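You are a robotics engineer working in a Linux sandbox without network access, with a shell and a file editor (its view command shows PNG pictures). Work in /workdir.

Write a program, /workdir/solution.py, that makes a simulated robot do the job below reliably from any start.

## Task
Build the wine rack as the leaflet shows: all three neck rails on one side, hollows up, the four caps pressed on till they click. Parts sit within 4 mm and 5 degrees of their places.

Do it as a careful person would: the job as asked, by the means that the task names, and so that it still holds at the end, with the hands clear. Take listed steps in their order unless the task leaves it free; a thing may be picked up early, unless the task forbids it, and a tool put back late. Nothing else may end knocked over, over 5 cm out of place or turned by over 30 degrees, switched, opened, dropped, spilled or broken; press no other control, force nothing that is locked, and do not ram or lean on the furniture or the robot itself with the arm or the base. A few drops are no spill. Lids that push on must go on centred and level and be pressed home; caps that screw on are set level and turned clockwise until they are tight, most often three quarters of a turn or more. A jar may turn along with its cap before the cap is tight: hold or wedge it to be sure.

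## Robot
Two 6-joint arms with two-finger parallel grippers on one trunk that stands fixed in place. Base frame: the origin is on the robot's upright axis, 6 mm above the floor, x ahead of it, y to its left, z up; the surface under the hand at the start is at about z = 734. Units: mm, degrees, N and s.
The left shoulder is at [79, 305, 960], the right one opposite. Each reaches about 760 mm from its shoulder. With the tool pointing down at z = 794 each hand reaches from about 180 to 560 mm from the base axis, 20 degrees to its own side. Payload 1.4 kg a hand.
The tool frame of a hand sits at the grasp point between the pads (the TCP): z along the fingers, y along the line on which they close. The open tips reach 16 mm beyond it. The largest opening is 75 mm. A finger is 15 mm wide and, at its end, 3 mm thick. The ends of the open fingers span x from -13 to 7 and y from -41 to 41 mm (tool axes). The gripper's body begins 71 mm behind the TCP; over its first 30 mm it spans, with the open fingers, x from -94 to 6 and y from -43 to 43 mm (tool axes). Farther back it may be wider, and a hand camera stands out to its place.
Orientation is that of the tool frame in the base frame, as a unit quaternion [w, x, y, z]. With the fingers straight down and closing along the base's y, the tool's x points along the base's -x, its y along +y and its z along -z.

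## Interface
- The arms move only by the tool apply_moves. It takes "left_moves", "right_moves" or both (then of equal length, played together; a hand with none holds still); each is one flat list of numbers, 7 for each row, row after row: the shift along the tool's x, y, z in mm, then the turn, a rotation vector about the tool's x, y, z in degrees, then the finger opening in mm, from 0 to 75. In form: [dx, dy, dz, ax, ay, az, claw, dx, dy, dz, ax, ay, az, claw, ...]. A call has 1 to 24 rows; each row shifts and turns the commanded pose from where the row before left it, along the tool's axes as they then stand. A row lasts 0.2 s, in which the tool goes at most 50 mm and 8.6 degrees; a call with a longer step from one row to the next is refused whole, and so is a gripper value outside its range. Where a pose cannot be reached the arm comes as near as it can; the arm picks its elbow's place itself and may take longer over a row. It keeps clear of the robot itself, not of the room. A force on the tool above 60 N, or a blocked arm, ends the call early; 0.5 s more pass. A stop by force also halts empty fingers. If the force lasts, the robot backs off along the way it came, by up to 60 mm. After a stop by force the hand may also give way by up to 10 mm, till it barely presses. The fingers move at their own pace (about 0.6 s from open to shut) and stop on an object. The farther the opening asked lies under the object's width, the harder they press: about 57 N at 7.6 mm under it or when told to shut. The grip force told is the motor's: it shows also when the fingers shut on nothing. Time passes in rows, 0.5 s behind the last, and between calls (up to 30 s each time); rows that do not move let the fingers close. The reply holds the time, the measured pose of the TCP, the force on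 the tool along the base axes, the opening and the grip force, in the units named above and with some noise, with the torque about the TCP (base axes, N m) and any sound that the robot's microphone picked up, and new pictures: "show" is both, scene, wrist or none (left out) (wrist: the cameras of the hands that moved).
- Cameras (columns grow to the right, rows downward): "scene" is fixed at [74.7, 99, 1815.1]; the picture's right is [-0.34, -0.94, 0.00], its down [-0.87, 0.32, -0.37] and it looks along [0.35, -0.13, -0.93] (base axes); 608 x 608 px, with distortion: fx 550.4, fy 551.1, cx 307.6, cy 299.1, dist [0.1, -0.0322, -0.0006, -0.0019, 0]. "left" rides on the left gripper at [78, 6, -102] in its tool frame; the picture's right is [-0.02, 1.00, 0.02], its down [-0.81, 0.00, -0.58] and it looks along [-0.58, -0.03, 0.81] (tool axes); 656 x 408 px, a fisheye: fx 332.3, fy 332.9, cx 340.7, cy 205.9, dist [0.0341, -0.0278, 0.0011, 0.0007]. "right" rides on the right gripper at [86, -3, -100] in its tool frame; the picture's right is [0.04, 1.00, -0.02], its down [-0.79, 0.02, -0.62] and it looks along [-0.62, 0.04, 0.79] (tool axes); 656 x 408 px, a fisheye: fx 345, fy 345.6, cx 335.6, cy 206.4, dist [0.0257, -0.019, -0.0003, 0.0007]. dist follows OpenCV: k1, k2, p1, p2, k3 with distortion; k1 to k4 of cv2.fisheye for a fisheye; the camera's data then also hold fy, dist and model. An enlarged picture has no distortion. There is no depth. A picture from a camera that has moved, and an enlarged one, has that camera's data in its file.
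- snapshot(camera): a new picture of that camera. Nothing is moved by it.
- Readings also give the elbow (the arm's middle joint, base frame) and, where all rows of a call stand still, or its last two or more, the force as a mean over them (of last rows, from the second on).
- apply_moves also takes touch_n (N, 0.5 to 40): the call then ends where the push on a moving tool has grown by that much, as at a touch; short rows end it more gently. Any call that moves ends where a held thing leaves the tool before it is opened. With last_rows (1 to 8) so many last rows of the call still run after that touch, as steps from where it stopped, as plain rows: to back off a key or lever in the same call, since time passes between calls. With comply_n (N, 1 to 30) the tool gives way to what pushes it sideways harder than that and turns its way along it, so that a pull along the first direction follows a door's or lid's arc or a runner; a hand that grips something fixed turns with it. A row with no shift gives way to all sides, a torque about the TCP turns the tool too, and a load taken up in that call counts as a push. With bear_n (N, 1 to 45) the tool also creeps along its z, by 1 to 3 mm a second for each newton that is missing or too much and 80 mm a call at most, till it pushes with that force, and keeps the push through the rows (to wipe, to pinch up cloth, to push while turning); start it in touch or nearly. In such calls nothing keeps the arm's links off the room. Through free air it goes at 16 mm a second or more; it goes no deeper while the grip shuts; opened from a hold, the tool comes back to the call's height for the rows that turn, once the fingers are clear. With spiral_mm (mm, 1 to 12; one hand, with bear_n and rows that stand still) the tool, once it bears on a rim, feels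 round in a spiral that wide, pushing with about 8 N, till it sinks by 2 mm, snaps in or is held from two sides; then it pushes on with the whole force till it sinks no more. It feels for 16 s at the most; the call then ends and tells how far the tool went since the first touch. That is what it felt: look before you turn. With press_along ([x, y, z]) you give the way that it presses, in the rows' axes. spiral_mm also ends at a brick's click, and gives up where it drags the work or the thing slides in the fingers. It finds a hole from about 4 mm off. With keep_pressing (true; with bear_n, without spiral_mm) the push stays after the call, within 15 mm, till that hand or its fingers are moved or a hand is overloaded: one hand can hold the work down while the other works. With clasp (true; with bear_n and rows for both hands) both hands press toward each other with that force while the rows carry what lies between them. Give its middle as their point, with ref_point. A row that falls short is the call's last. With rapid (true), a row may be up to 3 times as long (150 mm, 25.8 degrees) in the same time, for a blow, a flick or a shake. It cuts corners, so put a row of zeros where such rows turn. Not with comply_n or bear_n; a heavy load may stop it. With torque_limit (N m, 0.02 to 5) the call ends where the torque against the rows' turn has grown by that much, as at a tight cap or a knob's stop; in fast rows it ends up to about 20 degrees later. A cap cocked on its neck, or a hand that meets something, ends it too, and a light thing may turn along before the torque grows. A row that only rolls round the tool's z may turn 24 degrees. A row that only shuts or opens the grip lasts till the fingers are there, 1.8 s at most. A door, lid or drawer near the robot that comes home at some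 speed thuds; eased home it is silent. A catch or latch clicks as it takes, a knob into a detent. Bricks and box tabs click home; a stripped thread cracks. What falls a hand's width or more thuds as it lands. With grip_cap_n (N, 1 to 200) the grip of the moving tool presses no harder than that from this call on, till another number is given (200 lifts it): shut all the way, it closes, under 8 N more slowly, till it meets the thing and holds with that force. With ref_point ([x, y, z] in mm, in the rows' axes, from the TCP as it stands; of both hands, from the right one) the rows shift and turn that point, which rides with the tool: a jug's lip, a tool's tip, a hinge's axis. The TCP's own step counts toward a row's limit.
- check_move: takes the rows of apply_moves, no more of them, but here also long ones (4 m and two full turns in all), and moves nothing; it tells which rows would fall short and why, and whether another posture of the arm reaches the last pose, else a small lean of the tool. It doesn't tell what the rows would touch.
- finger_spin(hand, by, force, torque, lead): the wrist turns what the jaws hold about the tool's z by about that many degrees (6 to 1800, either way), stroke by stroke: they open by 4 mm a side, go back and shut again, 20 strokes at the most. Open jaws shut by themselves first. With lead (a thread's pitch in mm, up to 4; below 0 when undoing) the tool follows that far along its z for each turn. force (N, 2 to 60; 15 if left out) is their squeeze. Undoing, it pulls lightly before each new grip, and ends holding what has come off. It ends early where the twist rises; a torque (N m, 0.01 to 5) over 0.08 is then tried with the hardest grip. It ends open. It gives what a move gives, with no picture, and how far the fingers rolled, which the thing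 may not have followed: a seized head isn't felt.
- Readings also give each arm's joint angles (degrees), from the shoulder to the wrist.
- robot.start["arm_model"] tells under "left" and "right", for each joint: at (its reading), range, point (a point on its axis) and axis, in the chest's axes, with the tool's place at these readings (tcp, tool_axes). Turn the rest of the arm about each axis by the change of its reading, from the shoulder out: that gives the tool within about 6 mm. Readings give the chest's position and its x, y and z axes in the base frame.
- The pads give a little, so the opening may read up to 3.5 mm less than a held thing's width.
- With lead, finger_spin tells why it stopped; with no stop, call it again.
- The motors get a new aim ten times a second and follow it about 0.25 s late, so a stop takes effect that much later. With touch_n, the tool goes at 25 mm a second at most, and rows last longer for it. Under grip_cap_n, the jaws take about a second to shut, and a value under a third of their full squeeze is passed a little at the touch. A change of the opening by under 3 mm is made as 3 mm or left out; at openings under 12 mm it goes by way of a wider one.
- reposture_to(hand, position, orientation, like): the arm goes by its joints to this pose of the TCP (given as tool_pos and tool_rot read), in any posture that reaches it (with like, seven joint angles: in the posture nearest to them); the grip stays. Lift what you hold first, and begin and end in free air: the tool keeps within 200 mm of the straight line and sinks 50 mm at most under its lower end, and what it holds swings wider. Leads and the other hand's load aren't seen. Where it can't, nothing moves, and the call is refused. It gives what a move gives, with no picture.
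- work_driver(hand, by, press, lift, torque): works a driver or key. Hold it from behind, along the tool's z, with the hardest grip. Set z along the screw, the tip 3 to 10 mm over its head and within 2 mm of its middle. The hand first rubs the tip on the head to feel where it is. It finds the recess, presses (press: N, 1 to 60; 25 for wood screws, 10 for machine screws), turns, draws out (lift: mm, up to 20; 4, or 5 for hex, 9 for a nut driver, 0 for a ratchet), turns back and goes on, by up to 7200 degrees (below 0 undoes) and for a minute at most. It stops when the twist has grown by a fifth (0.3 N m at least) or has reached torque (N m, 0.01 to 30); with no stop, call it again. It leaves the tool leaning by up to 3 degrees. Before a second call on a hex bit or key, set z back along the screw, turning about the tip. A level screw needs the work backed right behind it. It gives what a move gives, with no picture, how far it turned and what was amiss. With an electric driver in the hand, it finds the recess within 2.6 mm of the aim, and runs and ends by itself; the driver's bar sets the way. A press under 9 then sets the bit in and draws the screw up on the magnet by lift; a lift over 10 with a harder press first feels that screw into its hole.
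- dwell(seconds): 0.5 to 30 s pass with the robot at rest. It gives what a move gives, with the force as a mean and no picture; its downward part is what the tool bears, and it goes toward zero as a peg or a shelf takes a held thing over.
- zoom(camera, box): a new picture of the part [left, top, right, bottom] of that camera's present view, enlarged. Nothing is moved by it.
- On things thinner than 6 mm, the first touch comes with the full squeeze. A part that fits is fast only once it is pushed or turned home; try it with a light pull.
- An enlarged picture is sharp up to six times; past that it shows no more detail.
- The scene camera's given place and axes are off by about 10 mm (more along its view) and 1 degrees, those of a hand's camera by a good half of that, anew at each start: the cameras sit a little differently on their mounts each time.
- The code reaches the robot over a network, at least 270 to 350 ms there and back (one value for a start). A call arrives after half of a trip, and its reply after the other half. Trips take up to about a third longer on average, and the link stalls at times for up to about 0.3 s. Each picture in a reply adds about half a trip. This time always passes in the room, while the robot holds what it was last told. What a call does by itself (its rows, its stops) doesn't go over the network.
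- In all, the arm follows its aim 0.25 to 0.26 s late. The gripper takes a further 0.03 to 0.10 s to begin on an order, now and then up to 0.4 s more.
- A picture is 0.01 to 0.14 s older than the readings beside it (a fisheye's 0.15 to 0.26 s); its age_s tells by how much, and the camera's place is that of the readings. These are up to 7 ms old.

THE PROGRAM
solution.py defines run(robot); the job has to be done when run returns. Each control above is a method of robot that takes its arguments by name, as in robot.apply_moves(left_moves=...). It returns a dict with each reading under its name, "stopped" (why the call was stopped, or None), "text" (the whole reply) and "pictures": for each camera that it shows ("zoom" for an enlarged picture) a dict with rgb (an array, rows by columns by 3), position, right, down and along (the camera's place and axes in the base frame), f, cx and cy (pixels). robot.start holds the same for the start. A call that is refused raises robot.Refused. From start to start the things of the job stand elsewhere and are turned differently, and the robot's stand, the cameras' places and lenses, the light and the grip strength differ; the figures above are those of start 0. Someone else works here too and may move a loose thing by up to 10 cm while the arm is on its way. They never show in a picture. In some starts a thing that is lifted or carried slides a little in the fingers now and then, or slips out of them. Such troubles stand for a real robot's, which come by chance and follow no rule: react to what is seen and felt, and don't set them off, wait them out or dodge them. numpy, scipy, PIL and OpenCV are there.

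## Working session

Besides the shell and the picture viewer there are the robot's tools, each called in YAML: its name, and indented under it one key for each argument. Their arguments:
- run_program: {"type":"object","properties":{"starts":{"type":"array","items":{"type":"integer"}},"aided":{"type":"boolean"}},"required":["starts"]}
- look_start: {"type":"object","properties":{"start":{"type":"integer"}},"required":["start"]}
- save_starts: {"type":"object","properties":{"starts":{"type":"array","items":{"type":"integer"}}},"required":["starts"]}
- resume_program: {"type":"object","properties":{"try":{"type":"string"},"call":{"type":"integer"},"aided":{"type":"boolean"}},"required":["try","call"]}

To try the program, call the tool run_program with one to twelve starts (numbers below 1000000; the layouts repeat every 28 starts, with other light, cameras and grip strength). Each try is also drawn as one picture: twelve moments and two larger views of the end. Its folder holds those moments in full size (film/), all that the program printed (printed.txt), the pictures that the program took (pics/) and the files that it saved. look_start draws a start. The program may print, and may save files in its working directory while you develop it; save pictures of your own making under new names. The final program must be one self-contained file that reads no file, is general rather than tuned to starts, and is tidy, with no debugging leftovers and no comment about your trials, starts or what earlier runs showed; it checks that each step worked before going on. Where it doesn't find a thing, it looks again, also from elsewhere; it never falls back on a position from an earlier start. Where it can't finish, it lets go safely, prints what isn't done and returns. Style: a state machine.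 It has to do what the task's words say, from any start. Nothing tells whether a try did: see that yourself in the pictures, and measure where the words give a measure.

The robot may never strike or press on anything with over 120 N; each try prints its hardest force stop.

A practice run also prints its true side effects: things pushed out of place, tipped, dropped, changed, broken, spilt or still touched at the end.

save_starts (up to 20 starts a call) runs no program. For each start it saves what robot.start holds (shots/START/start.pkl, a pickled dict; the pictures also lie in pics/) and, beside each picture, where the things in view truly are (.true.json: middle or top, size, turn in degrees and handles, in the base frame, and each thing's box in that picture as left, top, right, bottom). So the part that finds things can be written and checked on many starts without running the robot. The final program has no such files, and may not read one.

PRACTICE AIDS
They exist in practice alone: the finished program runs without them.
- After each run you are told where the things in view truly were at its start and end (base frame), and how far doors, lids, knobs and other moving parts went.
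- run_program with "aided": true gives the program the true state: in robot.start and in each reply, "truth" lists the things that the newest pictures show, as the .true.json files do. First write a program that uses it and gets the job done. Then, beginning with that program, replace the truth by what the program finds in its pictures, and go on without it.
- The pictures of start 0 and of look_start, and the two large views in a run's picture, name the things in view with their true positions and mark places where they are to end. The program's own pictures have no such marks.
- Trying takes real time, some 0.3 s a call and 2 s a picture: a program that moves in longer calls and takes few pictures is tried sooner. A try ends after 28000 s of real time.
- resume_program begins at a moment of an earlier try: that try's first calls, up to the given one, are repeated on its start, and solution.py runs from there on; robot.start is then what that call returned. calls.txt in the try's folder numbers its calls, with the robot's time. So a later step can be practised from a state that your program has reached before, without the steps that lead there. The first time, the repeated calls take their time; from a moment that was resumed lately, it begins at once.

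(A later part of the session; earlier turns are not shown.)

```bash
cd /workdir && cat src/60_plan.py src/70_arms.py
```

```text
# ---------------------------------------------------------------- planning

HOVER = 11.     # between a held part and what it is about to meet
DETOUR = 16.    # the cost of putting a part down and taking it anew
NEVER = 1e3     # the cost of what can't be done
RAKE = 45.      # how far a part that no grip reaches is drawn over the table

# How each kind is held: the height of the pinch on the part, the part's width there,
# how far from the fingertips the pinch lies, and the height at which the pinched sides end.
HOLDS = {**dict.fromkeys(RAILS, (20, 22, 13, 34)), **dict.fromkeys(UPRIGHTS, (92, 12, 13, 126)),
         'side tie': (7, 22, 6, 12), 'cap': (9, 26, 7, 19), 'base': (48, 12, 13, 74)}
BY_PEG = {**dict.fromkeys(UPRIGHTS, 145), 'base': 55}   # kinds held by a peg, and the headroom that they need
PARKED = {'left': tool_pose(178, 399, 1000, 40), 'right': tool_pose(110, -445, 1000, -70)}


def opening_for(kind, scale):
    return HOLDS[kind][1] * scale + 16


def lean_of(grip):
    return np.degrees(np.abs(np.arcsin(grip[..., 2, 1])))


def backed_off(tools, distance, upward):
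    """Tool poses this far up, or back along the fingers; leaning fingers go back more steeply."""
    return shift(z=distance) @ tools if upward else tools @ shift(0, distance * tools[..., 2, 1] / 2, -distance)


def grips_for(kind, scale, awkward=False):
    """Poses of the tool in a part's frame, and what each costs. Awkward ones serve only to fetch it."""
    height, width, depth, top = HOLDS[kind] * np.array([scale, scale, 1, scale])
    tilts, leans, places = np.arange(-35, 41, 5), [0], [0, -45, 45] if kind in BARS else [0]
    if kind in BY_PEG:
        tilts = np.arange(-35, 61, 5)
    elif awkward:
        tilts, leans = np.arange(-45, 51, 5), np.arange(-40, 41, 8 if kind in RAILS else 4)
        places = [0] if kind == 'cap' else (SHAPES[kind].size[0] / 2 - 35) * np.array([0, -1, 1])
    tilt, lean, along = grid(tilts, leans, places)
    height = height - 7 * (kind in RAILS) * (np.abs(along) == 45)     # under a hollow
    grips = (shift(along * scale, 0, height) @ turn('x', lean) @ tool_pose(0, 0, 0, 0, tilt)
             @ shift(.36 * depth - .5, 0, depth - FINGER[0, 0]))
    tip = carry(grips, finger_corners(1, 0)[0, :2])[..., 2].min(1)
    slope = np.tan(np.radians(np.abs(lean)))
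    lift = np.maximum(0, np.maximum(2.5, 1 + (width / 2 + 5) * slope) - tip)
    grips = shift(0, -lift * np.sign(lean) * slope, lift) @ grips
    cost = ((tilt - 10) / 30) ** 2 + np.abs(lean) / 2 + np.abs(along) / 20
    pinches = tip + lift + width / 2 * slope < top - 4
    return grips[pinches], cost[pinches]


def hooks_for(kind, scale):
    """Poses of the shut fingers behind a part, in its frame, from which they draw it along y."""
    _, width, _, top = np.multiply(HOLDS[kind], scale)
    tilt, lean, yaw = grid(np.arange(-40, 41, 10), (30, 40, 50), (0, 180))
    return (shift(0, -width / 2 - lean / 3, top - 7 + np.abs(tilt) / 14) @ turn('x', -lean)
            @ tool_pose(0, 0, 0, yaw, tilt) @ shift(z=-FINGER[0, 0]))


def squared(kind, grip):
    """The grip as it becomes when the closing pads have pushed the part square between them."""
    across = unit(grip[:3, 1] * (kind not in BARS, 1, 0))
    grip = grip.copy()
    grip[:3, :3] = Rotation.align_vectors(across, grip[:3, 1])[0].as_matrix() @ grip[:3, :3]
    return shift(*-(grip[:3, 3] @ across) * across) @ grip


def turns_of(kind):
    """The turns about its upright axis that leave a part, or a peg of the base, the same to the fingers."""
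    return turn('z', np.arange(0, 360, 180 if kind in BARS else 20))


def hand_balls(gap, mount):
    """Balls that fill the fingers, the gripper and the camera: x, y, z and radius in the tool frame."""
    balls = [(x, y, -86, 17) for x in (-78, -55, -32, -10) for y in (-28, 0, 28)]
    balls += [(-44, 0, z, 33) for z in (-115, -140, -166)]
    balls += [(*carry(mount, (0, 0, -10)), 21), (45, 0, -125, 16), (10, 0, -125, 16)]
    for z in (14.5, 9, 2, -6, -15, -26, -39, -56):
        front, rear, thick = (np.interp(-z, -FINGER[:, 0], FINGER[:, k]) for k in (1, 2, 3))
        balls += [(x, sign * (gap + thick) / 2, z, thick / 2)
                  for x in np.linspace(front - thick / 3, rear + thick / 2, 3 + (z < -10)) for sign in (-1, 1)]
    return np.array(balls)


def part_balls(kind, scale):
    """Balls that fill a part, in its own frame."""
    size = SHAPES[kind].size * scale
    radius = min(size) / 2
    x, y, z = grid(*(np.linspace(radius, length - radius, round(length / 20)) - length / 2 for length in size))
    return np.c_[x, y, z + size[2] / 2, np.full(len(x), max(radius, 11))]


@dataclass
class Errand:
    """One hand takes a part to its seat, or to a spot on the table on the way there."""
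    cost: float
    side: str
    part: Part
    grip: np.ndarray    # the tool in the part's frame
    turn: np.ndarray    # the part in the frame of the seat or the spot
    seat: Seat
    spot: np.ndarray = None
    raking: bool = False
    misses: int = 0

    def __lt__(self, other):
        return self.cost < other.cost


@dataclass
class Slide:
    """Both hands slide the base through the poses of a sweep, once the blockers are out of its way."""
    sweep: np.ndarray
    blockers: list
    grips: dict


class Planner:
    """Finds grips, spots and ways that the arms can reach without touching anything."""

    def __init__(self, world, room, steps):
        self.world, self.room, self.steps = world, room, steps
        self.seats, self.slide = sum(steps, []), None

    def body(self, side, q, gap):
        """The middles and radii of balls that fill an arm at the postures q: as it truly is, and as it reads."""
        balls = {6: hand_balls(gap, self.world.mount(side)), **ARM_BALLS}
        points = [np.concatenate([carry(links[k], np.array(own)[:, :3]) for k, own in balls.items()], 1)
                  for links in (self.world.links(side, q), links_at(side, q))]
        return np.array(points), np.concatenate(list(balls.values()))[:, 3]

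    @staticmethod
    def apart(one, other):
        """The gap between two arms' bodies, judged by their large balls and their fingertips."""
        (a, r), (b, s) = ((points[..., (radii > 15) | (radii < 2), :], radii[(radii > 15) | (radii < 2)])
                          for points, radii in (one, other))
        squares = (a ** 2).sum(3)[..., None] + (b ** 2).sum(3)[..., None, :] - 2 * a @ np.swapaxes(b, 2, 3)
        return (np.sqrt(squares) - r[:, None] - s).min((0, 2, 3))

    def clearance(self, side, postures, gap, things, held=None, readings=PARKED):
        """For each posture: the least room round the arm. Fingertips may come close to the table."""
        world, room, other = self.world, self.room, OTHER[side]
        other = self.body(other, joints_for(other, readings[other])[None], 40)
        load = part_balls(held.kind, world.scale) if held else np.zeros((0, 4))
        hold = inv(world.grip(held)) if held else np.eye(4)

        def from_trunk(points, radii):
            pedestals = np.min([pedestal.distance(points) for pedestal in PEDESTALS], 0) + NEVER * (radii > 40)
            return np.minimum(SHELF.distance(points - SHELF_PLACE), pedestals)

        def least_room(q):
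            (points, as_read), radii = body = self.body(side, q, gap)
            allowed = np.minimum((from_trunk(as_read, radii) - radii).min(1) - 10, self.apart(body, other) - 22)
            points = np.concatenate([points, carry(world.links(side, q)[6] @ hold, load[:, :3])], 1)
            radii, height = np.r_[radii, load[:, 3]], points[..., 2] - world.table
            distance = np.min([world.distance(points, things), from_trunk(points, radii), on_map(room.wall, points),
                               height + 12 * (radii < 4), np.maximum(on_map(room.holder, points), height - 35),
                               on_map(room.tall, points) + np.minimum(.2 * height, 25)], 0)
            return np.minimum((distance - radii).min(1), allowed)

        return in_batches(least_room, postures, 400)

    def strain(self, side, tools, lift):
        """The joints at each tool pose and on the way up or back from it, and the cost of nearing their limits."""
        q = self.world.joints(side, backed_off(tools[..., None, :, :], np.array([0, .3, 1]) * (lift or 50), lift))
        room = joint_room(q).min(-1)
        _, _, elbow, _, sway, roll = np.moveaxis(q[..., 0, :], -1, 0)
        cost = np.square([np.maximum(0, 14 - room) / 8, np.maximum(0, 48 - elbow) / 8, sway / 40, roll / 120]).sum(0)
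        return q, np.where(room > 2, cost, NEVER)

    def access(self, side, kind, poses, grips, things, lift=None):
        """For each pose of a part and each grip: the cost of getting there, and the part's best turn."""
        turns = turns_of(kind)
        q, cost = self.strain(side, poses[:, None, None] @ turns @ grips[:, None], lift or BY_PEG.get(kind))
        reached = cost < NEVER
        room = self.clearance(side, q[reached].reshape(-1, 6), opening_for(kind, self.world.scale), things)
        room = room.reshape(-1, 3).min(1)
        cost[reached] += np.where(room > 2, (np.maximum(0, 14 - room) / 6) ** 2, NEVER)
        return cost.min(2), turns[cost.argmin(2)]

    def seat_pose(self, seat):
        """Where a seat is, or will be once the base has been slid."""
        base = self.slide.sweep[-1] if self.slide else self.world.pose(self.world.parts[0])
        return base @ scaled(seat.anchor, self.world.scale)

    def seat_lift(self, seat):
        return seat.depth * self.world.scale + HOVER

    def rack(self, seats):
        """The things that will fill these seats."""
        return [(seat.kind, self.seat_pose(seat)) for seat in seats]

    def open_seats(self):
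        """The empty seats of the first step that isn't done."""
        return next(filter(None, ([seat for seat in step if not seat.part] for step in self.steps)), [])

    def surroundings(self, seat):
        """What will stand about when the step of this seat begins."""
        if seat in self.open_seats() and not self.slide:
            return self.world.resting()
        earlier = itertools.takewhile(lambda step: seat not in step, self.steps)
        return self.rack([Seat('base', np.eye(4), 0), *itertools.chain(*earlier)])

    def placing(self, side, seat, grips, ghosts=()):
        poses, things = self.seat_pose(seat)[None], self.surroundings(seat) + list(ghosts)
        cost, turns = self.access(side, seat.kind, poses, grips, things, self.seat_lift(seat))
        return cost[0], turns[0]

    def picking(self, side, part, grips, things):
        """The cost of each grip on a part, stirred up by chance once the part has given trouble."""
        cost, turns = self.access(side, part.kind, self.world.pose(part)[None], grips, things)
        return cost[0] + self.world.random.uniform(0, 3 * part.troubles, len(grips)), turns[0]

    def direct(self, parts, seats):
        """For each of these like seats of one step, and each part: the best errand straight from one to the other."""
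        grips, price = grips_for(seats[0].kind, self.world.scale)
        things, errands = self.surroundings(seats[0]) + self.rack(seats), {}
        for side in SIDES:
            places = {seat: self.placing(side, seat, grips) for seat in seats}
            for part in parts:
                pick, starts = self.picking(side, part, grips, things)
                for seat, (place, ends) in places.items():
                    cost = pick + place + price
                    i = cost.argmin()
                    errands.setdefault((seat, part), []).append(
                        Errand(cost[i], side, part, starts[i] @ grips[i], ends[i] @ inv(starts[i]), seat))
        return [[min(errands[seat, part]) for part in parts] for seat in seats]

    def room_for(self, part, poses):
        """How much room a part would have on the table in each of these poses."""
        world = self.world
        things = world.resting(but=part) + self.rack(seat for seat in self.seats if not seat.part)
        things += [('base', pose) for pose in (self.slide.sweep if self.slide else ())]
        points = carry(poses, part_balls(part.kind, world.scale)[:, :3])
        return np.min([world.distance(points, things), on_map(self.room.rim, points) + 5]
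                      + [on_map(values, points) - 10 for values in (self.room.holder, self.room.tall)], 0).min(1)

    def spots(self, part):
        """Poses on the table that are free for a part, with a cost for being cramped."""
        x, y, yaw = self.world.random.uniform((200, -480, 0), (600, 620, 180), (8000, 3)).T
        poses = shift(x, y, self.world.table) @ turn('z', yaw)
        room = self.room_for(part, poses)
        some = np.flatnonzero(room > 26)[:120 if part.kind in ROUND else 500]
        return poses[some], np.maximum(0, 50 - room[some]) / 10

    def raking(self, part, seat):
        """The roomiest errand that draws a part a little way over the table; None if there is none."""
        world, errands = self.world, []
        pose, hooks = world.pose(part), hooks_for(part.kind, world.scale)
        for side, way in itertools.product(SIDES, turns_of(part.kind)):
            spot = pose @ way @ shift(0, RAKE) @ inv(way)
            q, cost = self.strain(side, np.array([pose, spot]) @ way @ hooks[:, None], None)
            for i in np.flatnonzero((cost.max(1) < NEVER) & (self.room_for(part, spot[None]) > 8)):
                room = self.clearance(side, q[i].reshape(-1, 6), 0, world.resting(but=part)).min()
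                if room > 2:
                    errands.append(Errand(NEVER / 2 + cost[i].sum() - room, side, part, way @ hooks[i], np.eye(4),
                                          seat, spot, raking=True))
        return min(errands, default=None)

    def holds(self, side, part, things):
        """The best few grips by which a hand can fetch a part, with their costs."""
        if part.holder != 'table':
            return [(0, self.world.grip(part))] * (part.holder == side)
        grips, price = grips_for(part.kind, self.world.scale, awkward=True)
        pick, starts = self.picking(side, part, grips, things)
        return [(pick[i] + price[i], starts[i] @ grips[i]) for i in np.argsort(pick + price)[:6] if pick[i] < NEVER]

    def detour(self, part, seat):
        """The best errand to a spot that brings a part nearer to going into its seat; None if there is none."""
        kind, things, held = part.kind, self.world.resting(but=part), part.holder != 'table'
        holds = {side: self.holds(side, part, things) for side in SIDES}
        if not any(holds.values()):
            hemmed_in = seat not in self.open_seats() and any(self.holds(side, part, []) for side in SIDES)
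            return None if hemmed_in or kind in BY_PEG else self.raking(part, seat)
        (spots, cramped), (grips, price) = self.spots(part), grips_for(kind, self.world.scale)
        onward, errands = np.full(len(spots), NEVER / (1 + held)), []
        for side in SIDES:      # the cost of going on from each spot: to the seat, or with a hand that has no hold yet
< truncated lines 277-290 >
...ind == part.kind and not seat.part))

    def share_out(self):
        """Allots the loose parts to the empty seats, those near the rack to the early ones. Gives the direct errands."""
        world, errands = self.world, []
        for kind in SHAPES:
            parts = [part for part in world.parts[1:] if part.holder == 'table' and part.kind == kind]
            steps = filter(None, ([seat for seat in step if seat.kind == kind and not seat.part] for step in self.steps))
            table = [row for seats in steps for row in self.direct(parts, seats)]
            if parts and table:
                cost = [[min(errand.cost, DETOUR) + norm((world.pose(errand.part) - self.seat_pose(errand.seat))[:2, 3])
                         / (100 + errand.seat.anchor[2, 3]) for errand in row] for row in table]
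                errands += [table[i][j] for i, j in zip(*linear_sum_assignment(cost))]
        return errands

    def next_errand(self):
        """What to do next; None if nothing can be done. Detours come early, as the growing rack blocks them."""
        errands, seats = self.share_out(), self.open_seats()
        ready = [errand for errand in errands if errand.seat in seats and errand.cost <= DETOUR]
        for errand in errands:
            if errand.cost > DETOUR and (not ready if errand.seat in seats else errand.part.detours < 3):
                detour = self.detour(errand.part, errand.seat)
                if detour and detour < errand:
                    return detour

        def hemmed_in(errand):
            grips, others = grips_for(errand.seat.kind, self.world.scale)[0], self.rack(set(seats) - {errand.seat})
            return self.placing(errand.side, errand.seat, grips, others)[0].min()

        possible = ready or [errand for errand in errands if errand.seat in seats and errand.cost < NEVER]
        return max(possible, key=hemmed_in, default=None)

    def stand_cost(self, bases):
        """How hard the top seats are to reach for each pose of the base, with a little for changing hands."""
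        cost, steps, scale = np.zeros(len(bases)), self.steps, self.world.scale
        for k, seat in ((k, seat) for k in (-2, -3, -1) for seat in steps[k]):
            grips, price = grips_for(seat.kind, self.world.scale)
            tools = (scaled(seat.anchor, scale) @ turns_of(seat.kind)[:, None] @ grips).reshape(-1, 4, 4)
            costs, below = [], [(lower.kind, scaled(lower.anchor, scale)) for lower in sum(steps[:k], [])]
            for side in SIDES:
                balls = hand_balls(40, self.world.mount(side))
                room = self.world.distance(carry(tools, balls[:, :3]), below)
                fit = np.flatnonzero((room - balls[:, 3]).min(1) > 5)
                fit = fit[np.resize(grips[:, 0, 2] > .15, len(tools))[fit] | (seat.kind in BARS)][::-2]
                extra = np.resize(price, len(tools))[fit] + ((side == 'left') != (seat.kind in RAILS))
                costs.append(in_batches(
                    lambda some: (self.strain(side, some[:, None] @ tools[fit], self.seat_lift(seat))[1] + extra).min(1),
                    bases[cost < NEVER], 100))
            cost[cost < NEVER] += np.min(costs, 0)
        return cost

    def plan_slide(self):
        """Settles where the base should stand to have all seats in reach, and how to get it there."""
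        world, room, start = self.world, self.room, self.world.pose(self.world.parts[0])
        plan = np.transpose(grid(np.linspace(-.5, .5, 7), np.linspace(-.5, .5, 5), [0])) * SHAPES['base'].size

        def sweeps_of(moves):
            x, y, yaw = np.moveaxis(np.linspace(0, moves, 7, axis=1), 2, 0)
            return shift(x, y) @ start @ turn('z', yaw)

        def effort(moves):
            points = carry(sweeps_of(moves)[:, 1:], plan * world.scale)
            free = np.minimum(on_map(room.holder, points), on_map(room.tall, points)).min(2) > np.linspace(6, 25, 6)
            overhang = np.maximum(0, -on_map(room.rim, points[:, -1]).min(1))
            possible = free.all(1) & (overhang < 35) & (points[:, -1, :, 0].min(1) > 195)
            return np.where(possible, 4 + overhang / 8 + norm(moves * (.01, .01, .04)), NEVER)

        moves = world.random.uniform((290, -100, -50), (470, 330, 50), (16000, 3)) - (*start[:2, 3], 0)
        cost = in_batches(effort, moves, 1000)
        moves[0] = cost[0] = 0
        sweeps, cost = sweeps_of(moves[cost < NEVER][:1500]), cost[cost < NEVER][:1500]
        met = np.array([SHAPES['base'].solids[0].distance(
            carry(inv(sweeps[:, 1:]) @ world.pose(part), part_balls(part.kind, world.scale)[:, :3]) / world.scale
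        ).min((1, 2)) < 21 for part in world.parts[1:]])
        met[:, 0] = False
        cost += 3 * met.sum(0) + self.stand_cost(sweeps[:, -1])
        for i in itertools.takewhile(lambda i: i > 0 and cost[i] < NEVER, np.argsort(cost)[:40]):
            blockers = list(itertools.compress(world.parts[1:], met[:, i]))
            things = [(part.kind, world.pose(part)) for part in world.parts[1:] if part not in blockers]
            self.slide = Slide(sweeps[i], blockers, self.two_hands(sweeps[i, ::2], things))
            if self.slide.grips and all(map(self.clear_away, blockers)):
                return
        self.slide = None

    def two_hands(self, sweep, things):
        """For each hand a grip on a peg of the base that serves all along the sweep; None if there is none."""
        grips, price = (values[7::2] for values in grips_for('base', self.world.scale))
        pegs = shift(*np.transpose(CORNERS) * self.world.scale)
        grips = (pegs[:, None, None] @ turns_of('base')[:, None] @ grips).reshape(-1, 4, 4)
        options = []
        for side in SIDES:
            q, cost = self.strain(side, sweep @ grips[:, None], BY_PEG['base'])
            cost = cost.max(1) + np.resize(price, len(cost))
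            for i, pose in enumerate(sweep):
                fit = np.flatnonzero(cost < NEVER)
                cost[fit] += NEVER * (self.clearance(side, q[fit, i, 0], 40, things + [('base', pose)]) < 10)
            options.append([(cost[i], grips[i], self.body(side, q[i, :, ::2].reshape(-1, 6), 40))
                            for i in np.flatnonzero(cost < NEVER)])
        for left, right in sorted(itertools.product(*options), key=lambda pair: pair[0][0] + pair[1][0])[:3000]:
            if self.apart(left[2], right[2]).min() > 30:
                return {'left': left[1], 'right': right[1]}
        return None

    def lookout(self, target):
        """A hand, and a roomy pose for it from which its camera sees this point."""
        world, options = self.world, []
        yaw, tilt, aside, distance = world.random.uniform((-180, -15, -80, 130), (180, 60, 80, 330), (600, 4)).T
        poses = tool_pose(*target, yaw, tilt) @ shift(0, aside, -distance)
        for side in SIDES:
            q = world.joints(side, poses)
            fit = np.flatnonzero(joint_room(q) > 8)
            for i, room in zip(fit, self.clearance(side, q[fit], 75, world.resting())):
                if room > 25:
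                    options.append((distance[i] + abs(tilt[i]) - 2 * min(room, 60) + world.random.uniform(0, 100), side, i))
        for _, side, i in sorted(options):
            if not world.hidden((poses[i] @ world.mount(side))[:3, 3], target[None])[0]:
                return side, poses[i]
        raise Trouble('there is no place to look from')

    def way(self, side, goal, gap, held=None):
        """Postures between which the joints can go straight, from here to a pose of the tool."""
        world, things = self.world, self.world.resting()
        ends = np.array([world.hand(side), goal])
        steps = shift(z=np.arange(0, 250, 30))[:, None]
        aside = shift(*world.random.uniform((-90, -90, 0), (90, 90, 70), (40, 3)).T)[:, None]
        raised = world.joints(side, np.r_[steps @ ends, ends @ inv(steps[1:4]), aside @ ends])
        if not np.isfinite(raised[0]).all():
            raise Trouble('a pose is out of reach')
        radius, z, tilt, share, roll = world.random.uniform((150, 830, 0, -.2, -.3), (500, 1150, 60, 1.2, 1.3), (150, 5)).T
        extra = joints_for(side, tool_pose(FOOT[side][0] + radius, FOOT[side][1], z, 0, tilt))
        extra[:, [0, 5]] = raised[0, 0, [0, 5]] + np.c_[share, roll] * (raised[0, 1] - raised[0, 0])[[0, 5]]
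        nodes = np.r_[raised.reshape(-1, 6)[2:], extra]
        nodes = np.r_[raised[0], nodes[joint_room(nodes) > 1]]
        tight = np.minimum(self.clearance(side, raised[0], gap, things, held, world.readings) - 1.5, 6)
        if tight[1] < -6:
            raise Trouble('there is no room for the arm')

        def free(q):
            away = np.maximum(0, norm((q[:, None] - raised[0]) * JOINT_TRAVEL) - 90)
            needed = np.minimum((tight + .15 * away).min(1), 20)
            return self.clearance(side, q, gap, things, held, world.readings) > needed

        nodes = nodes[free(nodes) | (np.arange(len(nodes)) < 2)]
        lengths = norm((nodes[:, None] - nodes) * JOINT_TRAVEL) + 30
        checked = set()
        for _ in range(2000):
            before = dijkstra(lengths, indices=1, return_predecessors=True)[1]
            if before[0] < 0:
                break
            path = [0]
            while path[-1] != 1:
                path.append(before[path[-1]])
            for i, j in set(zip(path, path[1:])) - checked:
                checked.add((i, j))
                if not free(np.linspace(nodes[i], nodes[j], int(lengths[i, j] / 12) + 1)[1:-1]).all():
                    lengths[i, j] = lengths[j, i] = np.inf
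            if np.isfinite(lengths[path[:-1], path[1:]]).all():
                return nodes[path]
        raise Trouble('there is no clear way for the arm')
# ---------------------------------------------------------------- driving the arms

JOINT_GIVE = np.array([.2, .21, .27, 3.5, 3.5, 3.5])    # degrees for each N m
FREE_LAG, BLOCKED_LAG = 7, 13       # how far a hand trails its command: in free air at most, held up at least


class Trouble(Exception):
    """A step did not go as planned."""


def miss(a, b):
    """How far two poses are apart: mm, with a degree counting as two."""
    return norm(untwist(inv(a) @ b) * (1, 1, 1, 2, 2, 2))


class Arms:
    """Sends rows to the robot, and keeps track of what each hand was told and what it reads."""

    def __init__(self, robot, world):
        self.robot, self.world, self.reply = robot, world, robot.start
        self.command = dict(world.readings)
        self.opening = {side: 75. for side in SIDES}
        self.clicked = False

    def gap(self, side):
        return self.reply[side + '_finger_gap']

    def force(self, side):
        return np.array(self.reply.get(side + '_mean force', self.reply[side + '_force']))

    def lag(self, side):
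        return miss(self.command[side], self.world.readings[side])

    def check_free(self, side):
        if self.lag(side) > BLOCKED_LAG:
            raise Trouble(f'something holds up the {side} hand')

    def send(self, paths, rest=2, **options):
        """Leads the command of each given hand through its poses, one to a row."""
        rows = {}
        for side, poses in paths.items():
            poses = [self.command[side], *poses]
            steps = [untwist(inv(a) @ b) for a, b in zip(poses, poses[1:])] + [np.zeros(6)] * rest
            rows[side] = np.c_[steps, np.full(len(steps), self.opening[side])]
            self.command[side] = poses[-1]
        for chunk in np.array_split(np.arange(len(steps)), -(-len(steps) // 24)):
            self.reply = self.robot.apply_moves(
                **{side + '_moves': rows[side][chunk].ravel().tolist() for side in rows}, **options)
            for side in SIDES:
                self.world.moved(side, read_pose(self.reply, side))
            self.clicked |= 'snap' in self.reply['text']
            why = self.reply['stopped'] or ('out of reach' in self.reply['text'] and 'a pose was out of reach')
            if why:
                self.command.update({side: self.world.readings[side] for side in paths})
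                raise Trouble(why)

    def reading_at(self, side, poses):
        """What a tool reads when it truly is at these poses."""
        q = self.world.joints(side, poses)
        if not np.isfinite(q).all():
            raise Trouble('a pose is out of reach')
        return links_at(side, q)[6]

    def follow(self, side, postures):
        """Takes the joints through these postures, halting briefly at each."""
        rows = []
        for a, b in zip(postures, postures[1:]):
            n = int(max(np.abs(b - a) @ JOINT_TRAVEL / 32, np.abs(b - a).sum() / 8)) + 2
            rows += [*np.linspace(a, b, n + 1)[1:], b]
        poses = links_at(side, np.array(rows))[6]
        if self.lag(side) > FREE_LAG:       # a stop has left the command elsewhere
            self.command[side] = self.world.readings[side]
        self.send({side: [*between(self.command[side], poses[0], 40), *poses[1:]]})
        self.check_free(side)

    def move(self, side, goal, step=10, share=1.):
        """Moves a hand's command by a share of what is left to the goal, in rows of this step."""
        left = untwist(inv(self.world.readings[side]) @ self.reading_at(side, goal))
        self.send({side: between(self.command[side], self.command[side] @ twist(share * left), step)})

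    def steer(self, side, goal, tolerance=1.2):
        """Moves through free air again and again, as the joints' friction leaves each move a little off."""
        for share in (1, 1, .7, .7, .7):
            if miss(self.world.hand(side), goal) > tolerance:
                self.move(side, goal, share=share)
                self.check_free(side)

    def bear_down(self, side, newtons):
        """Adds to a hand's push, straight down: each joint is aimed ahead by as much as it will give."""
        links = self.world.links(side, joints_for(side, self.world.readings[side]))
        levers = (inv(adjoint(shift(*links[6][:3, 3]))) @ joint_screws(links))[2] / RAD / 1000
        aim = links_at(side, joints_for(side, self.command[side]) - JOINT_GIVE * levers * newtons)[6]
        self.send({side: between(self.command[side], aim, 3)}, rest=3)

    def relax(self, *sides):
        """Tells the hands to stay where they are, so that they stop pushing."""
        for side in sides:
            self.send({side: between(self.command[side], self.world.readings[side], 5)})

    def set_fingers(self, opening, *sides):
        if any(abs(self.opening[side] - opening) > 1 for side in sides):
            self.opening.update(dict.fromkeys(sides, float(opening)))
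            self.send({side: [] for side in sides}, rest=4)

    def view(self, side):
        """What the hand's camera shows, once the arm is at rest."""
        self.send({side: []}, show='wrist')
        return View(side, self.reply['pictures'][side], self.reply)
```

```bash
cd /workdir && cat dev/build.py dev/debug_tail.py dev/ed.py dev/sumr.sh dev/seg.sh; ls runs | tail -30; df -h . | tail -1
```

```text
"""build.py            -> dev/sol.py only
build.py final      -> solution.py
build.py dbg [RESUME=path] [STOP=expr of job,name,done]"""
import glob,sys
src='\n\n'.join(open(f).read().strip('\n')+'\n' for f in sorted(glob.glob('/workdir/src/*.py')))
tail=open('/workdir/dev/debug_tail.py').read()
open('/workdir/dev/sol.py','w').write(src)
open('/workdir/dev/soldbg.py','w').write(src+'\n\n'+tail)
for a in sys.argv[2:]:
    k,v=a.split('=',1)
    if k=='RESUME': tail=tail.replace('RESUME = None',f"RESUME = '/workdir/runs/{v}'")
    if k=='STOP': tail=tail.replace('STOP = None',f'STOP = lambda job, name, done: {v}')
    if k=='EXTRA': src+='\n\n'+open(v).read()
if len(sys.argv)>1: open('/workdir/solution.py','w').write(src if sys.argv[1]=='final' else src+'\n\n'+tail)
# ================= DEBUG TAIL (not part of the final program)
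import pickle as _pk, zlib as _zl, time as _tm, traceback as _tb, os as _os
RESUME = None
STOP = None
np.set_printoptions(suppress=True, precision=1, linewidth=200, floatmode='fixed')
_D = dict(n=0, job=None, rec=[], t0=_tm.time(), save=True)
_real_run = run
def _f(v): return '[' + ' '.join(f'{x:.1f}' for x in v) + ']'
class _Rec:
    def __init__(s, robot): s.robot, s.start, s.Refused = robot, robot.start, robot.Refused
    def __getattr__(s, name):
        def call(**kw):
            try: r = getattr(s.robot, name)(**kw)
            finally: _D['n'] += 1
            _D['rec'].append((_D['n'], name, kw, {**r, 'pictures': {k: {a: b for a, b in p.items() if a != 'rgb'} for k, p in r.get('pictures', {}).items()}}))
            odd = [l for l in r['text'].split('\n') if not l.startswith(('clock', 'left_', 'right_', 'chest', 'left joints', 'right joints', 'picture')) and 'pics/' not in l]
            j = _D['job']; msg = ''
            for side in SIDES:
                if side + '_moves' in kw:
                    w = j.world; old = w.readings[side]; w.readings[side] = read_pose(r, side)
                    msg += f" {side[0]}{len(kw[side + '_moves']) // 7} gap{r[side + '_finger_gap']} F{_f(r.get(side + '_mean force', r[side + '_force']))}"
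                    try:
                        e = j.errand
                        if e and e.side == side and e.part in w.parts:
                            if e.part.holder == side: msg += ' goal' + _f(untwist(inv(j.goal()) @ w.pose(e.part)))
                            elif e.part.holder == 'table': msg += ' grip' + _f(untwist(inv(w.pose(e.part) @ e.grip) @ w.hand(side)))
                    except Exception as ex: msg += repr(ex)
                    w.readings[side] = old
            print(f"  {_D['n']}{msg}", *odd, r['stopped'] or '')
            return r
        return call
_observe = World.observe
def _obs(w, view, *a, **k):
    j = _D['job']; hand = lambda: w.hand_frame(view.side, view.reading)[0]
    watch = [p for p in ([j.base] + ([j.errand.part] if j.errand else [])) if p in w.parts] if j and j.planner else []
    before = [inv(hand()) @ w.pose(p) for p in watch]
    A = _observe(w, view, *a, **k)
    if watch: print('    see', *(f"{p.kind}({A[p][0]:.0f},{A[p][1]:.2f}){_f(untwist(inv(b) @ inv(hand()) @ w.pose(p)))}" for p, b in zip(watch, before)),
                    'low:', *(f'{p.kind[0]}{w.parts.index(p)}({l:.0f},{s:.2f})' for p, (l, s) in A.items() if l > 60 and s < .5), f's{w.scale:.4f}')
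    return A
World.observe = _obs
def _dump(job, name):
    robot, reply = job.arms.robot, job.arms.reply
    job.arms.robot, job.arms.reply = None, {**reply, 'pictures': {}}
    room = job.planner.room
    if not _os.path.exists('room.pkl'): open('room.pkl', 'wb').write(_zl.compress(_pk.dumps(room.__dict__)))
    job.planner.room = None
    class P(_pk.Pickler):
        def persistent_id(s, o): return o.__name__ if isinstance(o, type) and globals().get(o.__name__) is o and o.__module__ == Job.__module__ else None
    with open(f"ck{_D['n']:04d}_{name}.pkl", 'wb') as f: P(f).dump(job.__dict__)
    job.arms.robot, job.arms.reply, job.planner.room = robot, reply, room
def _load(path):
    class U(_pk.Unpickler):
        def persistent_load(s, name): return globals()[name]
    job = Job.__new__(Job); job.__dict__ = U(open(path, 'rb')).load()
    job.planner.room = Room.__new__(Room); job.planner.room.__dict__ = _pk.loads(_zl.decompress(open(_os.path.dirname(path) + '/room.pkl', 'rb').read()))
    return job
class _Stop(BaseException): pass
def _state(name):
    f = getattr(Job, name)
    def g(job, *a):
        _D['job'] = job; e = job.errand; done = sum(bool(s.part) for s in job.seats)
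        info = f"{e.side} {e.part.kind} cost {e.cost:.0f} tilt {np.degrees(np.arcsin(-e.grip[2, 0])):.0f} lean {np.degrees(np.arcsin(e.grip[2, 1])):.0f} at {_f(e.grip[:3, 3])} from {_f(job.world.pose(e.part)[:3, 3])} to {'seat' if e.spot is None else 'spot'} {_f(job.goal()[:3, 3])}" if e and name == 'reach' else ''
        print(f"{name.upper()} #{_D['n']} done {done} t{_tm.time() - _D['t0']:.0f} {info}", *a, flush=True)
        if _D['save'] and job.planner and name in ('choose', 'grasp', 'insert', 'press', 'search', 'recover', 'set_down', 'inspect', 'finish'): _dump(job, name)
        if STOP and STOP(job, name, done): raise _Stop
        try: return f(job, *a)
        except Trouble as t:
            print('TROUBLE', t, [x.name for x in _tb.extract_tb(t.__traceback__)][1:]); raise
    setattr(Job, name, g)
_names = list(Job.__dict__)
for _n in _names[_names.index('survey'):]:
    if not _n.startswith('_'): _state(_n)
def run(robot):
    robot = _Rec(robot)
    try:
        if RESUME:
            job = _D['job'] = _load(RESUME); fresh = Job(robot)
            for a, b in ((job, fresh), (job.arms, fresh.arms), (job.world, fresh.world)): a.__dict__ = {**b.__dict__, **a.__dict__}
            job.arms.robot = robot; _D['n'] = int(RESUME.split('/ck')[1][:4])
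            job.run(getattr(job, RESUME.split('/ck')[1][5:-4]))
        else: _real_run(robot)
    except _Stop: print('STOPPED')
    except Exception: print('CRASH', _tb.format_exc())
    if _D['save']:
        _pk.dump(({**robot.start, 'pictures': {}}, _D['rec']), open('rec.pkl', 'wb'))
        print(f"END t{_tm.time() - _D['t0']:.0f} cpu{_tm.process_time():.0f}" + '\n' * 3000)
import glob
def sub(old,new,count=1):
    hits=[f for f in sorted(glob.glob('/workdir/src/*.py')) if old in open(f).read()]
    assert len(hits)==1 and (count==0 or open(hits[0]).read().count(old)==count),(hits,old[:70])
    s=open(hits[0]).read();open(hits[0],'w').write(s.replace(old,new))
def block(start,end,new):
    """replace from `start` up to (not including) `end`; end=None -> end of file"""
    hits=[f for f in sorted(glob.glob('/workdir/src/*.py')) if start in open(f).read()]
    assert len(hits)==1,(hits,start)
    s=open(hits[0]).read();assert s.count(start)==1,start
    i=s.index(start);j=len(s) if end is None else s.index(end,i+len(start))
    open(hits[0],'w').write(s[:i]+new+s[j:])
#!/bin/bash
for d in /workdir/runs/$1*; do echo "== $(basename $d) snaps $(grep -c snap $d/printed.txt) $(grep -E '^END|rack is built|Not fitted' $d/printed.txt | tr '\n' ' ')"; grep -E '^[A-Z_]+ #|TROUBLE|CRASH|thud' $d/printed.txt | grep -B1 -E 'TROUBLE|CRASH|^SEARCH|^FIND_RACK|thud' | grep -v '^--' | cut -c1-${2:-150} | head -${3:-30}; done
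#!/bin/bash
# seg.sh run from to
awk -v a=$2 -v b=$3 '{ if ($0 ~ /^  [0-9]+ /) n=$1+0; if (n>=a && n<=b && NF) print }' /workdir/runs/$1/printed.txt | awk '/see/ {if(!p)print; else l=$0; p=1; next} {if(l)print l; l=""; p=0; print}' | cut -c1-${4:-190}
024_start121
024_start122
024_start123
024_start125
025_start144
025_start147
025_start148
025_start152
025_start154
025_start156
025_start159
025_start163
025_start166
026_start144
026_start163
027_start115
027_start125
027_start144
027_start163
028_start183
028_start184
028_start185
028_start186
028_start188
028_start189
028_start190
028_start192
028_start193
028_start195
029_start193
/dev/vda        252G  6.4G   75G   8% /
```

```bash
cd /workdir && sed -n 274,292p src/60_plan.py; cat src/40_world.py
```

```text
        (spots, cramped), (grips, price) = self.spots(part), grips_for(kind, self.world.scale)
        onward, errands = np.full(len(spots), NEVER / (1 + held)), []
        for side in SIDES:      # the cost of going on from each spot: to the seat, or with a hand that has no hold yet
            place = price + self.placing(side, seat, grips)[0]
            fit = np.argsort(place)[:3]
            for extra, about in [(0, self.surroundings(seat))] + [(DETOUR, [])] * (not holds[side]):
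                pick = self.access(side, kind, spots, grips[fit], things + about)[0]
                onward = np.minimum(onward, (pick + place[fit]).min(1) + extra)
        for side in SIDES if len(spots) else ():
            for cost, grip in holds[side]:
                put, ends = self.access(side, kind, spots, (grip if held else squared(kind, grip))[None], things)
                total = cost + put[:, 0] + cramped + onward
                errands.append(Errand(total.min(), side, part, grip, ends[total.argmin(), 0], seat, spots[total.argmin()]))
        return min((errand for errand in errands if errand.cost < NEVER), default=None)

    def clear_away(self, part):
        return self.detour(part, next(seat for seat in self.seats if seat.kind == part.kind and not seat.part))

    def share_out(self):
# ---------------------------------------------------------------- the estimate of the world

TABLE_HEIGHT = 735.
SCALE, TABLE = 0, 1

# What is unknown about each arm, with its spread before any picture is taken.
ARM_UNKNOWNS = {
    'offset': [1.8, 1.2, 2, 3.5, 3, 2.7],       # of each joint's reading
    'sag': [.1, .3, .6, .8],                    # of joints 2 to 5, degrees for each N m
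    'play': [.11],                              # of joint 1, which no weight holds to one side
    'trim': [20, 12, 10, .5, .8, 1.3],          # a rigid motion that makes up for these at the fingertips
    'limit': [1.],                              # of what the trim may ask of a joint, round TRIM_LIMIT
    'tool': [.7, .7, 1, .3, .3, 0],
    'mount': [5, 5, 8, .6, .6, .6],             # of the camera
    'drift': [.4, .4, .4, .08, .08, .08],       # whatever else changes with the posture
}
TRIM_LIMIT = 8.5
FADING = {'play': 40, 'drift': 200}             # mm of travel after which these are new
ON_TABLE = np.array([1, 1, 0, 0, 0, .5])    # how a thing can shift on the table
IN_FINGERS = np.array([1, .1, 1, .2, 1.5, .2])      # and how between the pads


@dataclass(eq=False)
class Part:
    kind: str
    states: slice
    holder: object = 'table'    # 'table', the side of a hand, or the base
    anchor: np.ndarray = None   # the pose in the holder's frame, which the states correct
    troubles: int = 0
    detours: int = 0


@dataclass
class Outline:
    """The edge pieces that a picture should show, one row for each."""
    owner: np.ndarray       # index of the part; the fingers come last
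    uv: np.ndarray
    direction: np.ndarray
    length: np.ndarray      # pixels
    zoom: np.ndarray        # pixels for each mm
    bounding: np.ndarray
    jacobian: np.ndarray    # of uv by the states

    @property
    def normal(self):
        return self.direction[:, ::-1] * (-1, 1)

    @property
    def across(self):
        """How far each state moves each piece across itself."""
        return np.einsum('ni,nij->nj', self.normal, self.jacobian)


class World:
    """Kalman filter over the kit's scale, the table's height, the arms' errors and the parts' poses."""

    def __init__(self, readings):
        self.x, self.cov = np.zeros(0), np.zeros((0, 0))
        self.extend([.05, 12])
        self.arm = {side: {name: self.extend(spread) for name, spread in ARM_UNKNOWNS.items()} for side in SIDES}
        self.readings, self.mounts, self.table_redness, self.parts = dict(readings), {}, {}, []
        self.random = np.random.default_rng(0)
        for side, x, z in itertools.product(SIDES, (300, 450), (790, 950)):     # straight ahead, the tips read true
            tool, J = self.hand_frame(side, tool_pose(x, FOOT[side][1], z))
            self.correct((inv(adjoint(tool)) @ J)[:3], np.zeros(3), 2.5)

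    def extend(self, spread):
        n = len(self.x)
        self.x, self.cov = np.r_[self.x, np.zeros(len(spread))], np.pad(self.cov, (0, len(spread)))
        self.cov[n:, n:] = np.diag(np.square(spread))
        return slice(n, len(self.x))

    def correct(self, J, errors, noise):
        gain = self.cov @ J.T @ inv(J @ self.cov @ J.T + noise ** 2 * np.eye(len(J)))
        self.x, self.cov = self.x + gain @ errors, self.cov - gain @ J @ self.cov

    @property
    def scale(self):
        return 1 + self.x[SCALE]

    @property
    def table(self):
        return TABLE_HEIGHT + self.x[TABLE]

    def moved(self, side, reading):
        """Takes a hand's new reading; errors that belong to the old posture fade."""
        step = untwist(inv(self.readings[side]) @ reading)
        self.readings[side] = reading
        for name, travel in FADING.items():
            states, keep = self.arm[side][name], np.exp(-(norm(step[:3]) + 3 * norm(step[3:])) / travel)
            self.x[states] *= keep
            self.cov[states] *= keep
            self.cov[:, states] *= keep
            self.cov[states, states] += np.diag(np.square(ARM_UNKNOWNS[name])) * (1 - keep ** 2)

    def joint_errors(self, side, q, x):
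        """What to add to the joints' readings q, by the states x. Either may be a stack."""
        arm, links = self.arm[side], links_at(side, q)
        trim = np.linalg.solve(joint_screws(links), adjoint(shift(*FOOT[side])) @ x[..., arm['trim'], None])[..., 0]
        excess = np.abs(trim).max(-1, keepdims=True) / (TRIM_LIMIT + x[..., arm['limit']])
        errors = x[..., arm['offset']] + trim / np.maximum(excess, 1)
        errors[..., :1] += x[..., arm['play']]
        errors[..., 1:5] += x[..., arm['sag']] * weight_torques(links)
        return errors

    def tool_error(self, side):
        return twist(self.x[self.arm[side]['tool']] + self.x[self.arm[side]['drift']])

    def links(self, side, q):
        """Where the joints and the tool truly are when the joints read q."""
        links = links_at(side, q + self.joint_errors(side, q, self.x))
        return links[:6] + [links[6] @ self.tool_error(side)]

    def joints(self, side, poses):
        """What the joints read when the tool is truly at these poses."""
        q = joints_for(side, poses @ inv(self.tool_error(side)))
        near = joint_room(q) > -20
        true = q[near]
        for _ in range(4):
            q[near] = true - self.joint_errors(side, q[near], self.x)
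        return q

    def hand_frame(self, side, reading):
        """The true pose of a tool that reads so, and its screw for each state."""
        arm, q = self.arm[side], joints_for(side, reading)
        links, errors = self.links(side, q), self.joint_errors(side, q, self.x + np.eye(len(self.x)) / 1000)
        J = joint_screws(links) @ (errors - errors[SCALE]).T * 1000
        J[:, arm['tool']] = J[:, arm['drift']] = adjoint(links[6])
        return links[6], J

    def hand(self, side):
        return self.hand_frame(side, self.readings[side])[0]

    def mount(self, side):
        return self.mounts[side] @ twist(self.x[self.arm[side]['mount']])

    def part_frame(self, part):
        """The pose of a part, and its screw for each state."""
        anchor = part.anchor
        if part.holder == 'table':
            T, J = shift(z=self.table), np.zeros((6, len(self.x)))
            J[2, TABLE] = 1
        elif part.holder in SIDES:
            T, J = self.hand_frame(part.holder, self.readings[part.holder])
        else:
            T, J = self.part_frame(part.holder)
            J[:3, SCALE] += T[:3, :3] @ anchor[:3, 3]
            anchor = scaled(anchor, self.scale)
        T = T @ anchor @ twist(self.x[part.states])
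        J[:, part.states] = adjoint(T)
        return T, J

    def pose(self, part):
        return self.part_frame(part)[0]

    def add(self, kind, pose, spread):
        part = Part(kind, self.extend([0] * 6))
        self.parts.append(part)
        self.lay(part, pose, spread)
        return part

    def lay(self, part, pose, spread):
        self.attach(part, 'table', shift(z=-self.table) @ pose)
        self.loosen(part, spread)

    def attach(self, part, holder, anchor):
        part.holder, part.anchor = holder, anchor
        self.x[part.states] = self.cov[part.states] = self.cov[:, part.states] = 0

    def loosen(self, part, spread, frame=None):
        """The part may have moved by this spread: along the base's axes, or in the given frame."""
        pose = self.pose(part)
        A = inv(adjoint(pose)) @ adjoint(shift(*pose[:3, 3]) if frame is None else frame) * spread
        self.cov[part.states, part.states] += A @ A.T

    def fuse(self, part, twin):
        """Takes two estimates of one part to be the same."""
        for noise in (5, .1):
            (A, by_part), (B, by_twin) = self.part_frame(part), self.part_frame(twin)
            errors = untwist(inv(A) @ B @ turn('z', 180 * (A[:3, 0] @ B[:3, 0] < 0)))
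            self.correct(inv(adjoint(A)) @ (by_part - by_twin), errors, noise)

    def grip(self, part):
        """The pose of the tool that holds a part, in the part's frame."""
        return inv(part.anchor @ twist(self.x[part.states]))

    def resting(self, but=None):
        """The kind and the pose of each part that is not in a hand."""
        return [(part.kind, self.pose(part)) for part in self.parts if part is not but and part.holder not in SIDES]

    def distance(self, points, things, limit=80.):
        """How far the points are from the nearest of these things, up to a limit."""
        flat = points.reshape(-1, 3)
        distance, (x, y, z) = np.full(len(flat), limit), flat.T.copy()
        for kind, pose in things:
            box = carry(pose, SHAPES[kind].box * self.scale)
            low, high = box.min(0) - limit, box.max(0) + limit
            near = np.flatnonzero((x > low[0]) & (x < high[0]) & (y > low[1]) & (y < high[1]) & (z < high[2]))
            local = carry(inv(pose), flat[near]) / self.scale
            for solid in SHAPES[kind].solids:
                distance[near] = np.minimum(distance[near], solid.distance(local) * self.scale)
        return distance.reshape(points.shape[:-1])

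    def hidden(self, eye, points):
        hidden = hidden_by([SHELF], eye - SHELF_PLACE, points - SHELF_PLACE)
        for part in self.parts:
            into = inv(self.pose(part))
            hidden |= hidden_by(SHAPES[part.kind].solids, carry(into, eye) / self.scale, carry(into, points) / self.scale)
        return hidden

    def outline(self, view):
        """Puts the view at its estimated pose and lists the edges that it should show.

        While no part is known these are the fingers' edges, which tell where the camera sits.
        """
        hand, by_hand = self.hand_frame(view.side, view.reading)
        view.pose = hand @ self.mount(view.side)
        eye, by_camera = view.pose[:3, 3], by_hand.copy()
        by_camera[:, self.arm[view.side]['mount']] = adjoint(view.pose)
        bodies = [(SHAPES[part.kind].edges, self.scale, *self.part_frame(part)) for part in self.parts]
        if not bodies:
            bodies.append((finger_edges(view.gap), 1, hand, by_hand))
        rows = []
        for index, (edges, scale, T, _) in enumerate(bodies):
            shown, bounding = visible_pieces(edges, carry(inv(T), eye) / scale, view.focal[0])
            arm, piece = np.moveaxis(edges[shown, :2] @ T[:3, :3].T, 1, 0)
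            rows.append(np.c_[np.full(len(arm), index), bounding[shown], T[:3, 3] + scale * arm, scale * piece,
                              arm * (index < len(self.parts))])
        rows = np.concatenate(rows)
        pale = np.array([part.kind != 'cap' for part in self.parts] + [False])[rows[:, 0].astype(int)]
        rows[pale, 4] = np.maximum(rows[pale, 4], self.table + 1)     # their feet are lost in their shadows
        keep = view.lookup(view.open, view.project(rows[:, 2:5]))
        keep[keep] = ~self.hidden(eye, rows[keep, 2:5])
        rows = rows[keep | (rows[:, 0] == len(self.parts))]
        owner, points = rows[:, 0].astype(int), rows[:, 2:5]
        uv = view.project(points)
        by_point = np.stack([view.project(points + .01 * axis) - uv for axis in (X, Y, Z)], -1) * 100
        piece = (by_point @ rows[:, 5:8, None])[..., 0]
        by_screw = np.concatenate([by_point, np.cross(points[:, None], by_point)], -1)
        jacobian = np.zeros((len(uv), 2, len(self.x)))
        for index, body in enumerate(bodies):
            jacobian[owner == index] = by_screw[owner == index] @ (body[3] - by_camera)
        jacobian[..., SCALE] += (by_point @ rows[:, 8:11, None])[..., 0]
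        return Outline(owner, uv, unit(piece), norm(piece), view.focal[0] / norm(points - eye), rows[:, 1] > 0, jacobian)

    def rough_fit(self, view, outline):
        """Searches the likely states for those that lay the outline on edges of the picture."""
        values, vectors = np.linalg.eigh(self.cov)
        root = vectors * np.sqrt(np.maximum(values, 0))
        weight = outline.length * (.3 + outline.bounding)
        weight /= np.sqrt(np.bincount(outline.owner, weight))[outline.owner]
        weight /= weight.sum()
        shares, sizes, modes = np.linalg.svd(outline.across @ root * np.sqrt(weight)[:, None], full_matrices=False)
        telling = shares ** 2 @ (sizes ** 2 / (sizes ** 2 + .3))
        pieces = self.random.choice(len(weight), 300, p=(weight + telling / telling.sum()) / 2)
        root = root @ modes[:12].T
        motions, best = np.concatenate(outline.jacobian[pieces] @ root), np.zeros_like(root[:1])
        for width in (1.3, .7, .4, .25, .15, .08):
            tries = np.r_[best, self.random.normal(self.random.choice(best, 800), width)]
            uv = outline.uv[pieces] + (tries @ motions.T).reshape(len(tries), -1, 2)
            score = view.edge_support(uv, outline.direction[pieces], True).mean(1) - .002 * (tries ** 2).sum(1)
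            best = tries[np.argsort(-score)[:20]]
        self.x = self.x + root @ best[0]

    def prepare(self, view):
        """Tells a view where it was taken, and which pixels show the hand and the bare table."""
        view.pose = self.hand_frame(view.side, view.reading)[0] @ self.mount(view.side)
        view.mask_hand(self.mount(view.side))
        view.bare = ndimage.binary_erosion(view.redness() < self.table_redness[view.side])

    def observe(self, view, doubt=0):
        """Fits the states to a picture, with so many times more drift than usual. Gives its agreement."""
        self.moved(view.side, view.reading)
        drift = self.arm[view.side]['drift']
        self.cov[drift, drift] += np.diag(np.square(ARM_UNKNOWNS['drift'])) * doubt ** 2
        prior, information, blur = self.x.copy(), np.zeros_like(self.cov), None
        for final in (2, .8, .6, .6):
            outline = self.outline(view)
            if len(outline.uv) < 4:
                break
            if blur is None:
                spread = np.sqrt(((outline.jacobian[::3] @ self.cov) * outline.jacobian[::3]).sum((1, 2)))
                blur = np.clip(np.percentile(spread, 98) * .7, 1, view.focal[0] / 100)
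                if blur > view.focal[0] / 140:
                    self.rough_fit(view, outline)
                    outline = self.outline(view)
            information = self.settle(view, outline, prior, blur, min(blur, final))
            blur = min(blur, final)
        self.cov = np.linalg.solve(np.eye(len(prior)) + self.cov @ information, self.cov)
        self.cov = (self.cov + self.cov.T) / 2
        return self.agreement(view)

    def track(self, view, parts):
        """Observes a view, letting these parts have shifted ever farther till they fit. Gives their shares."""
        self.moved(view.side, view.reading)
        prior, fits, unsure = (self.x, self.cov), [], parts
        for doubt, times in enumerate((.7, 4, 12, 12)):
            self.x, self.cov = (values.copy() for values in prior)
            for part in parts:
                spread, frame = (IN_FINGERS, self.hand(part.holder)) if part.holder in SIDES else (ON_TABLE, None)
                if not isinstance(part.holder, Part):
                    self.loosen(part, spread * (times if part in unsure else .7), frame)
            agreement = self.observe(view, min(doubt, 2))
            shares = np.array([agreement[part][1] for part in parts])
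            fits.append((shares.sum() - .05 * doubt, self.x, self.cov, shares))
            if min(shares) > .75:
                break
            if not doubt:
                unsure = list(itertools.compress(parts, shares <= .75))
        _, self.x, self.cov, shares = max(fits, key=lambda fit: fit[0])
        return shares

    def settle(self, view, outline, prior, first_blur, last_blur):
        """Draws the outline onto the edges near it, ever more choosily. Gives the information gained."""
        offset, trust = view.edges_across(outline.uv, outline.direction, round(2.5 * first_blur + 1))
        J = outline.across
        used = np.flatnonzero(J.any(0))
        J, start, link = J[:, used], self.x[used], self.cov[:, used]
        worth = np.minimum(outline.length, 12) * (.5 + .5 * outline.bounding) / 5
        worth /= np.sqrt(1 + np.bincount(outline.owner, worth) / 100)[outline.owner]
        for blur in np.geomspace(first_blur, last_blur, 6):
            near = trust * np.exp(-.5 * ((offset - (J @ (self.x[used] - start))[:, None]) / blur) ** 2)
            total = near.sum(1) + 1e-9
            weight = worth * total / (total + .25) * min(1, 1.5 / blur) ** 2
            H = J.T @ (J * weight[:, None])
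            pull = J.T @ (weight * (near * offset).sum(1) / total) + H @ (start - prior[used])
            self.x = prior + link @ np.linalg.solve(np.eye(len(used)) + H @ link[used], pull)
        information = np.zeros_like(self.cov)
        information[np.ix_(used, used)] = H
        return information

    def agreement(self, view):
        """For each part, with all that it carries: the pixels of outline that should show, and the share that does.

        The share is that along the part's worst axis, as the sides of a bar say nothing about its ends.
        """
        outline = self.outline(view)
        if not len(outline.uv):
            return {part: (0, 0) for part in self.parts}
        offset, trust = view.edges_across(outline.uv, outline.direction, 3)
        found = ((np.abs(offset).T < np.maximum(1.3, .5 * outline.zoom)) & (trust.T > .1 + .1 * outline.bounding)).any(0)
        weight, agreement = outline.length * (.5 + .5 * outline.bounding), {}
        for part in self.parts:
            motions = unit(np.swapaxes(outline.jacobian[..., part.states][..., :3], 1, 2))
            facing = weight[:, None] * (motions * outline.normal[:, None]).sum(2) ** 2
            agreement[part] = facing.sum(0).max(), ((found @ facing + 8) / (facing.sum(0) + 10)).min()
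        return agreement
```

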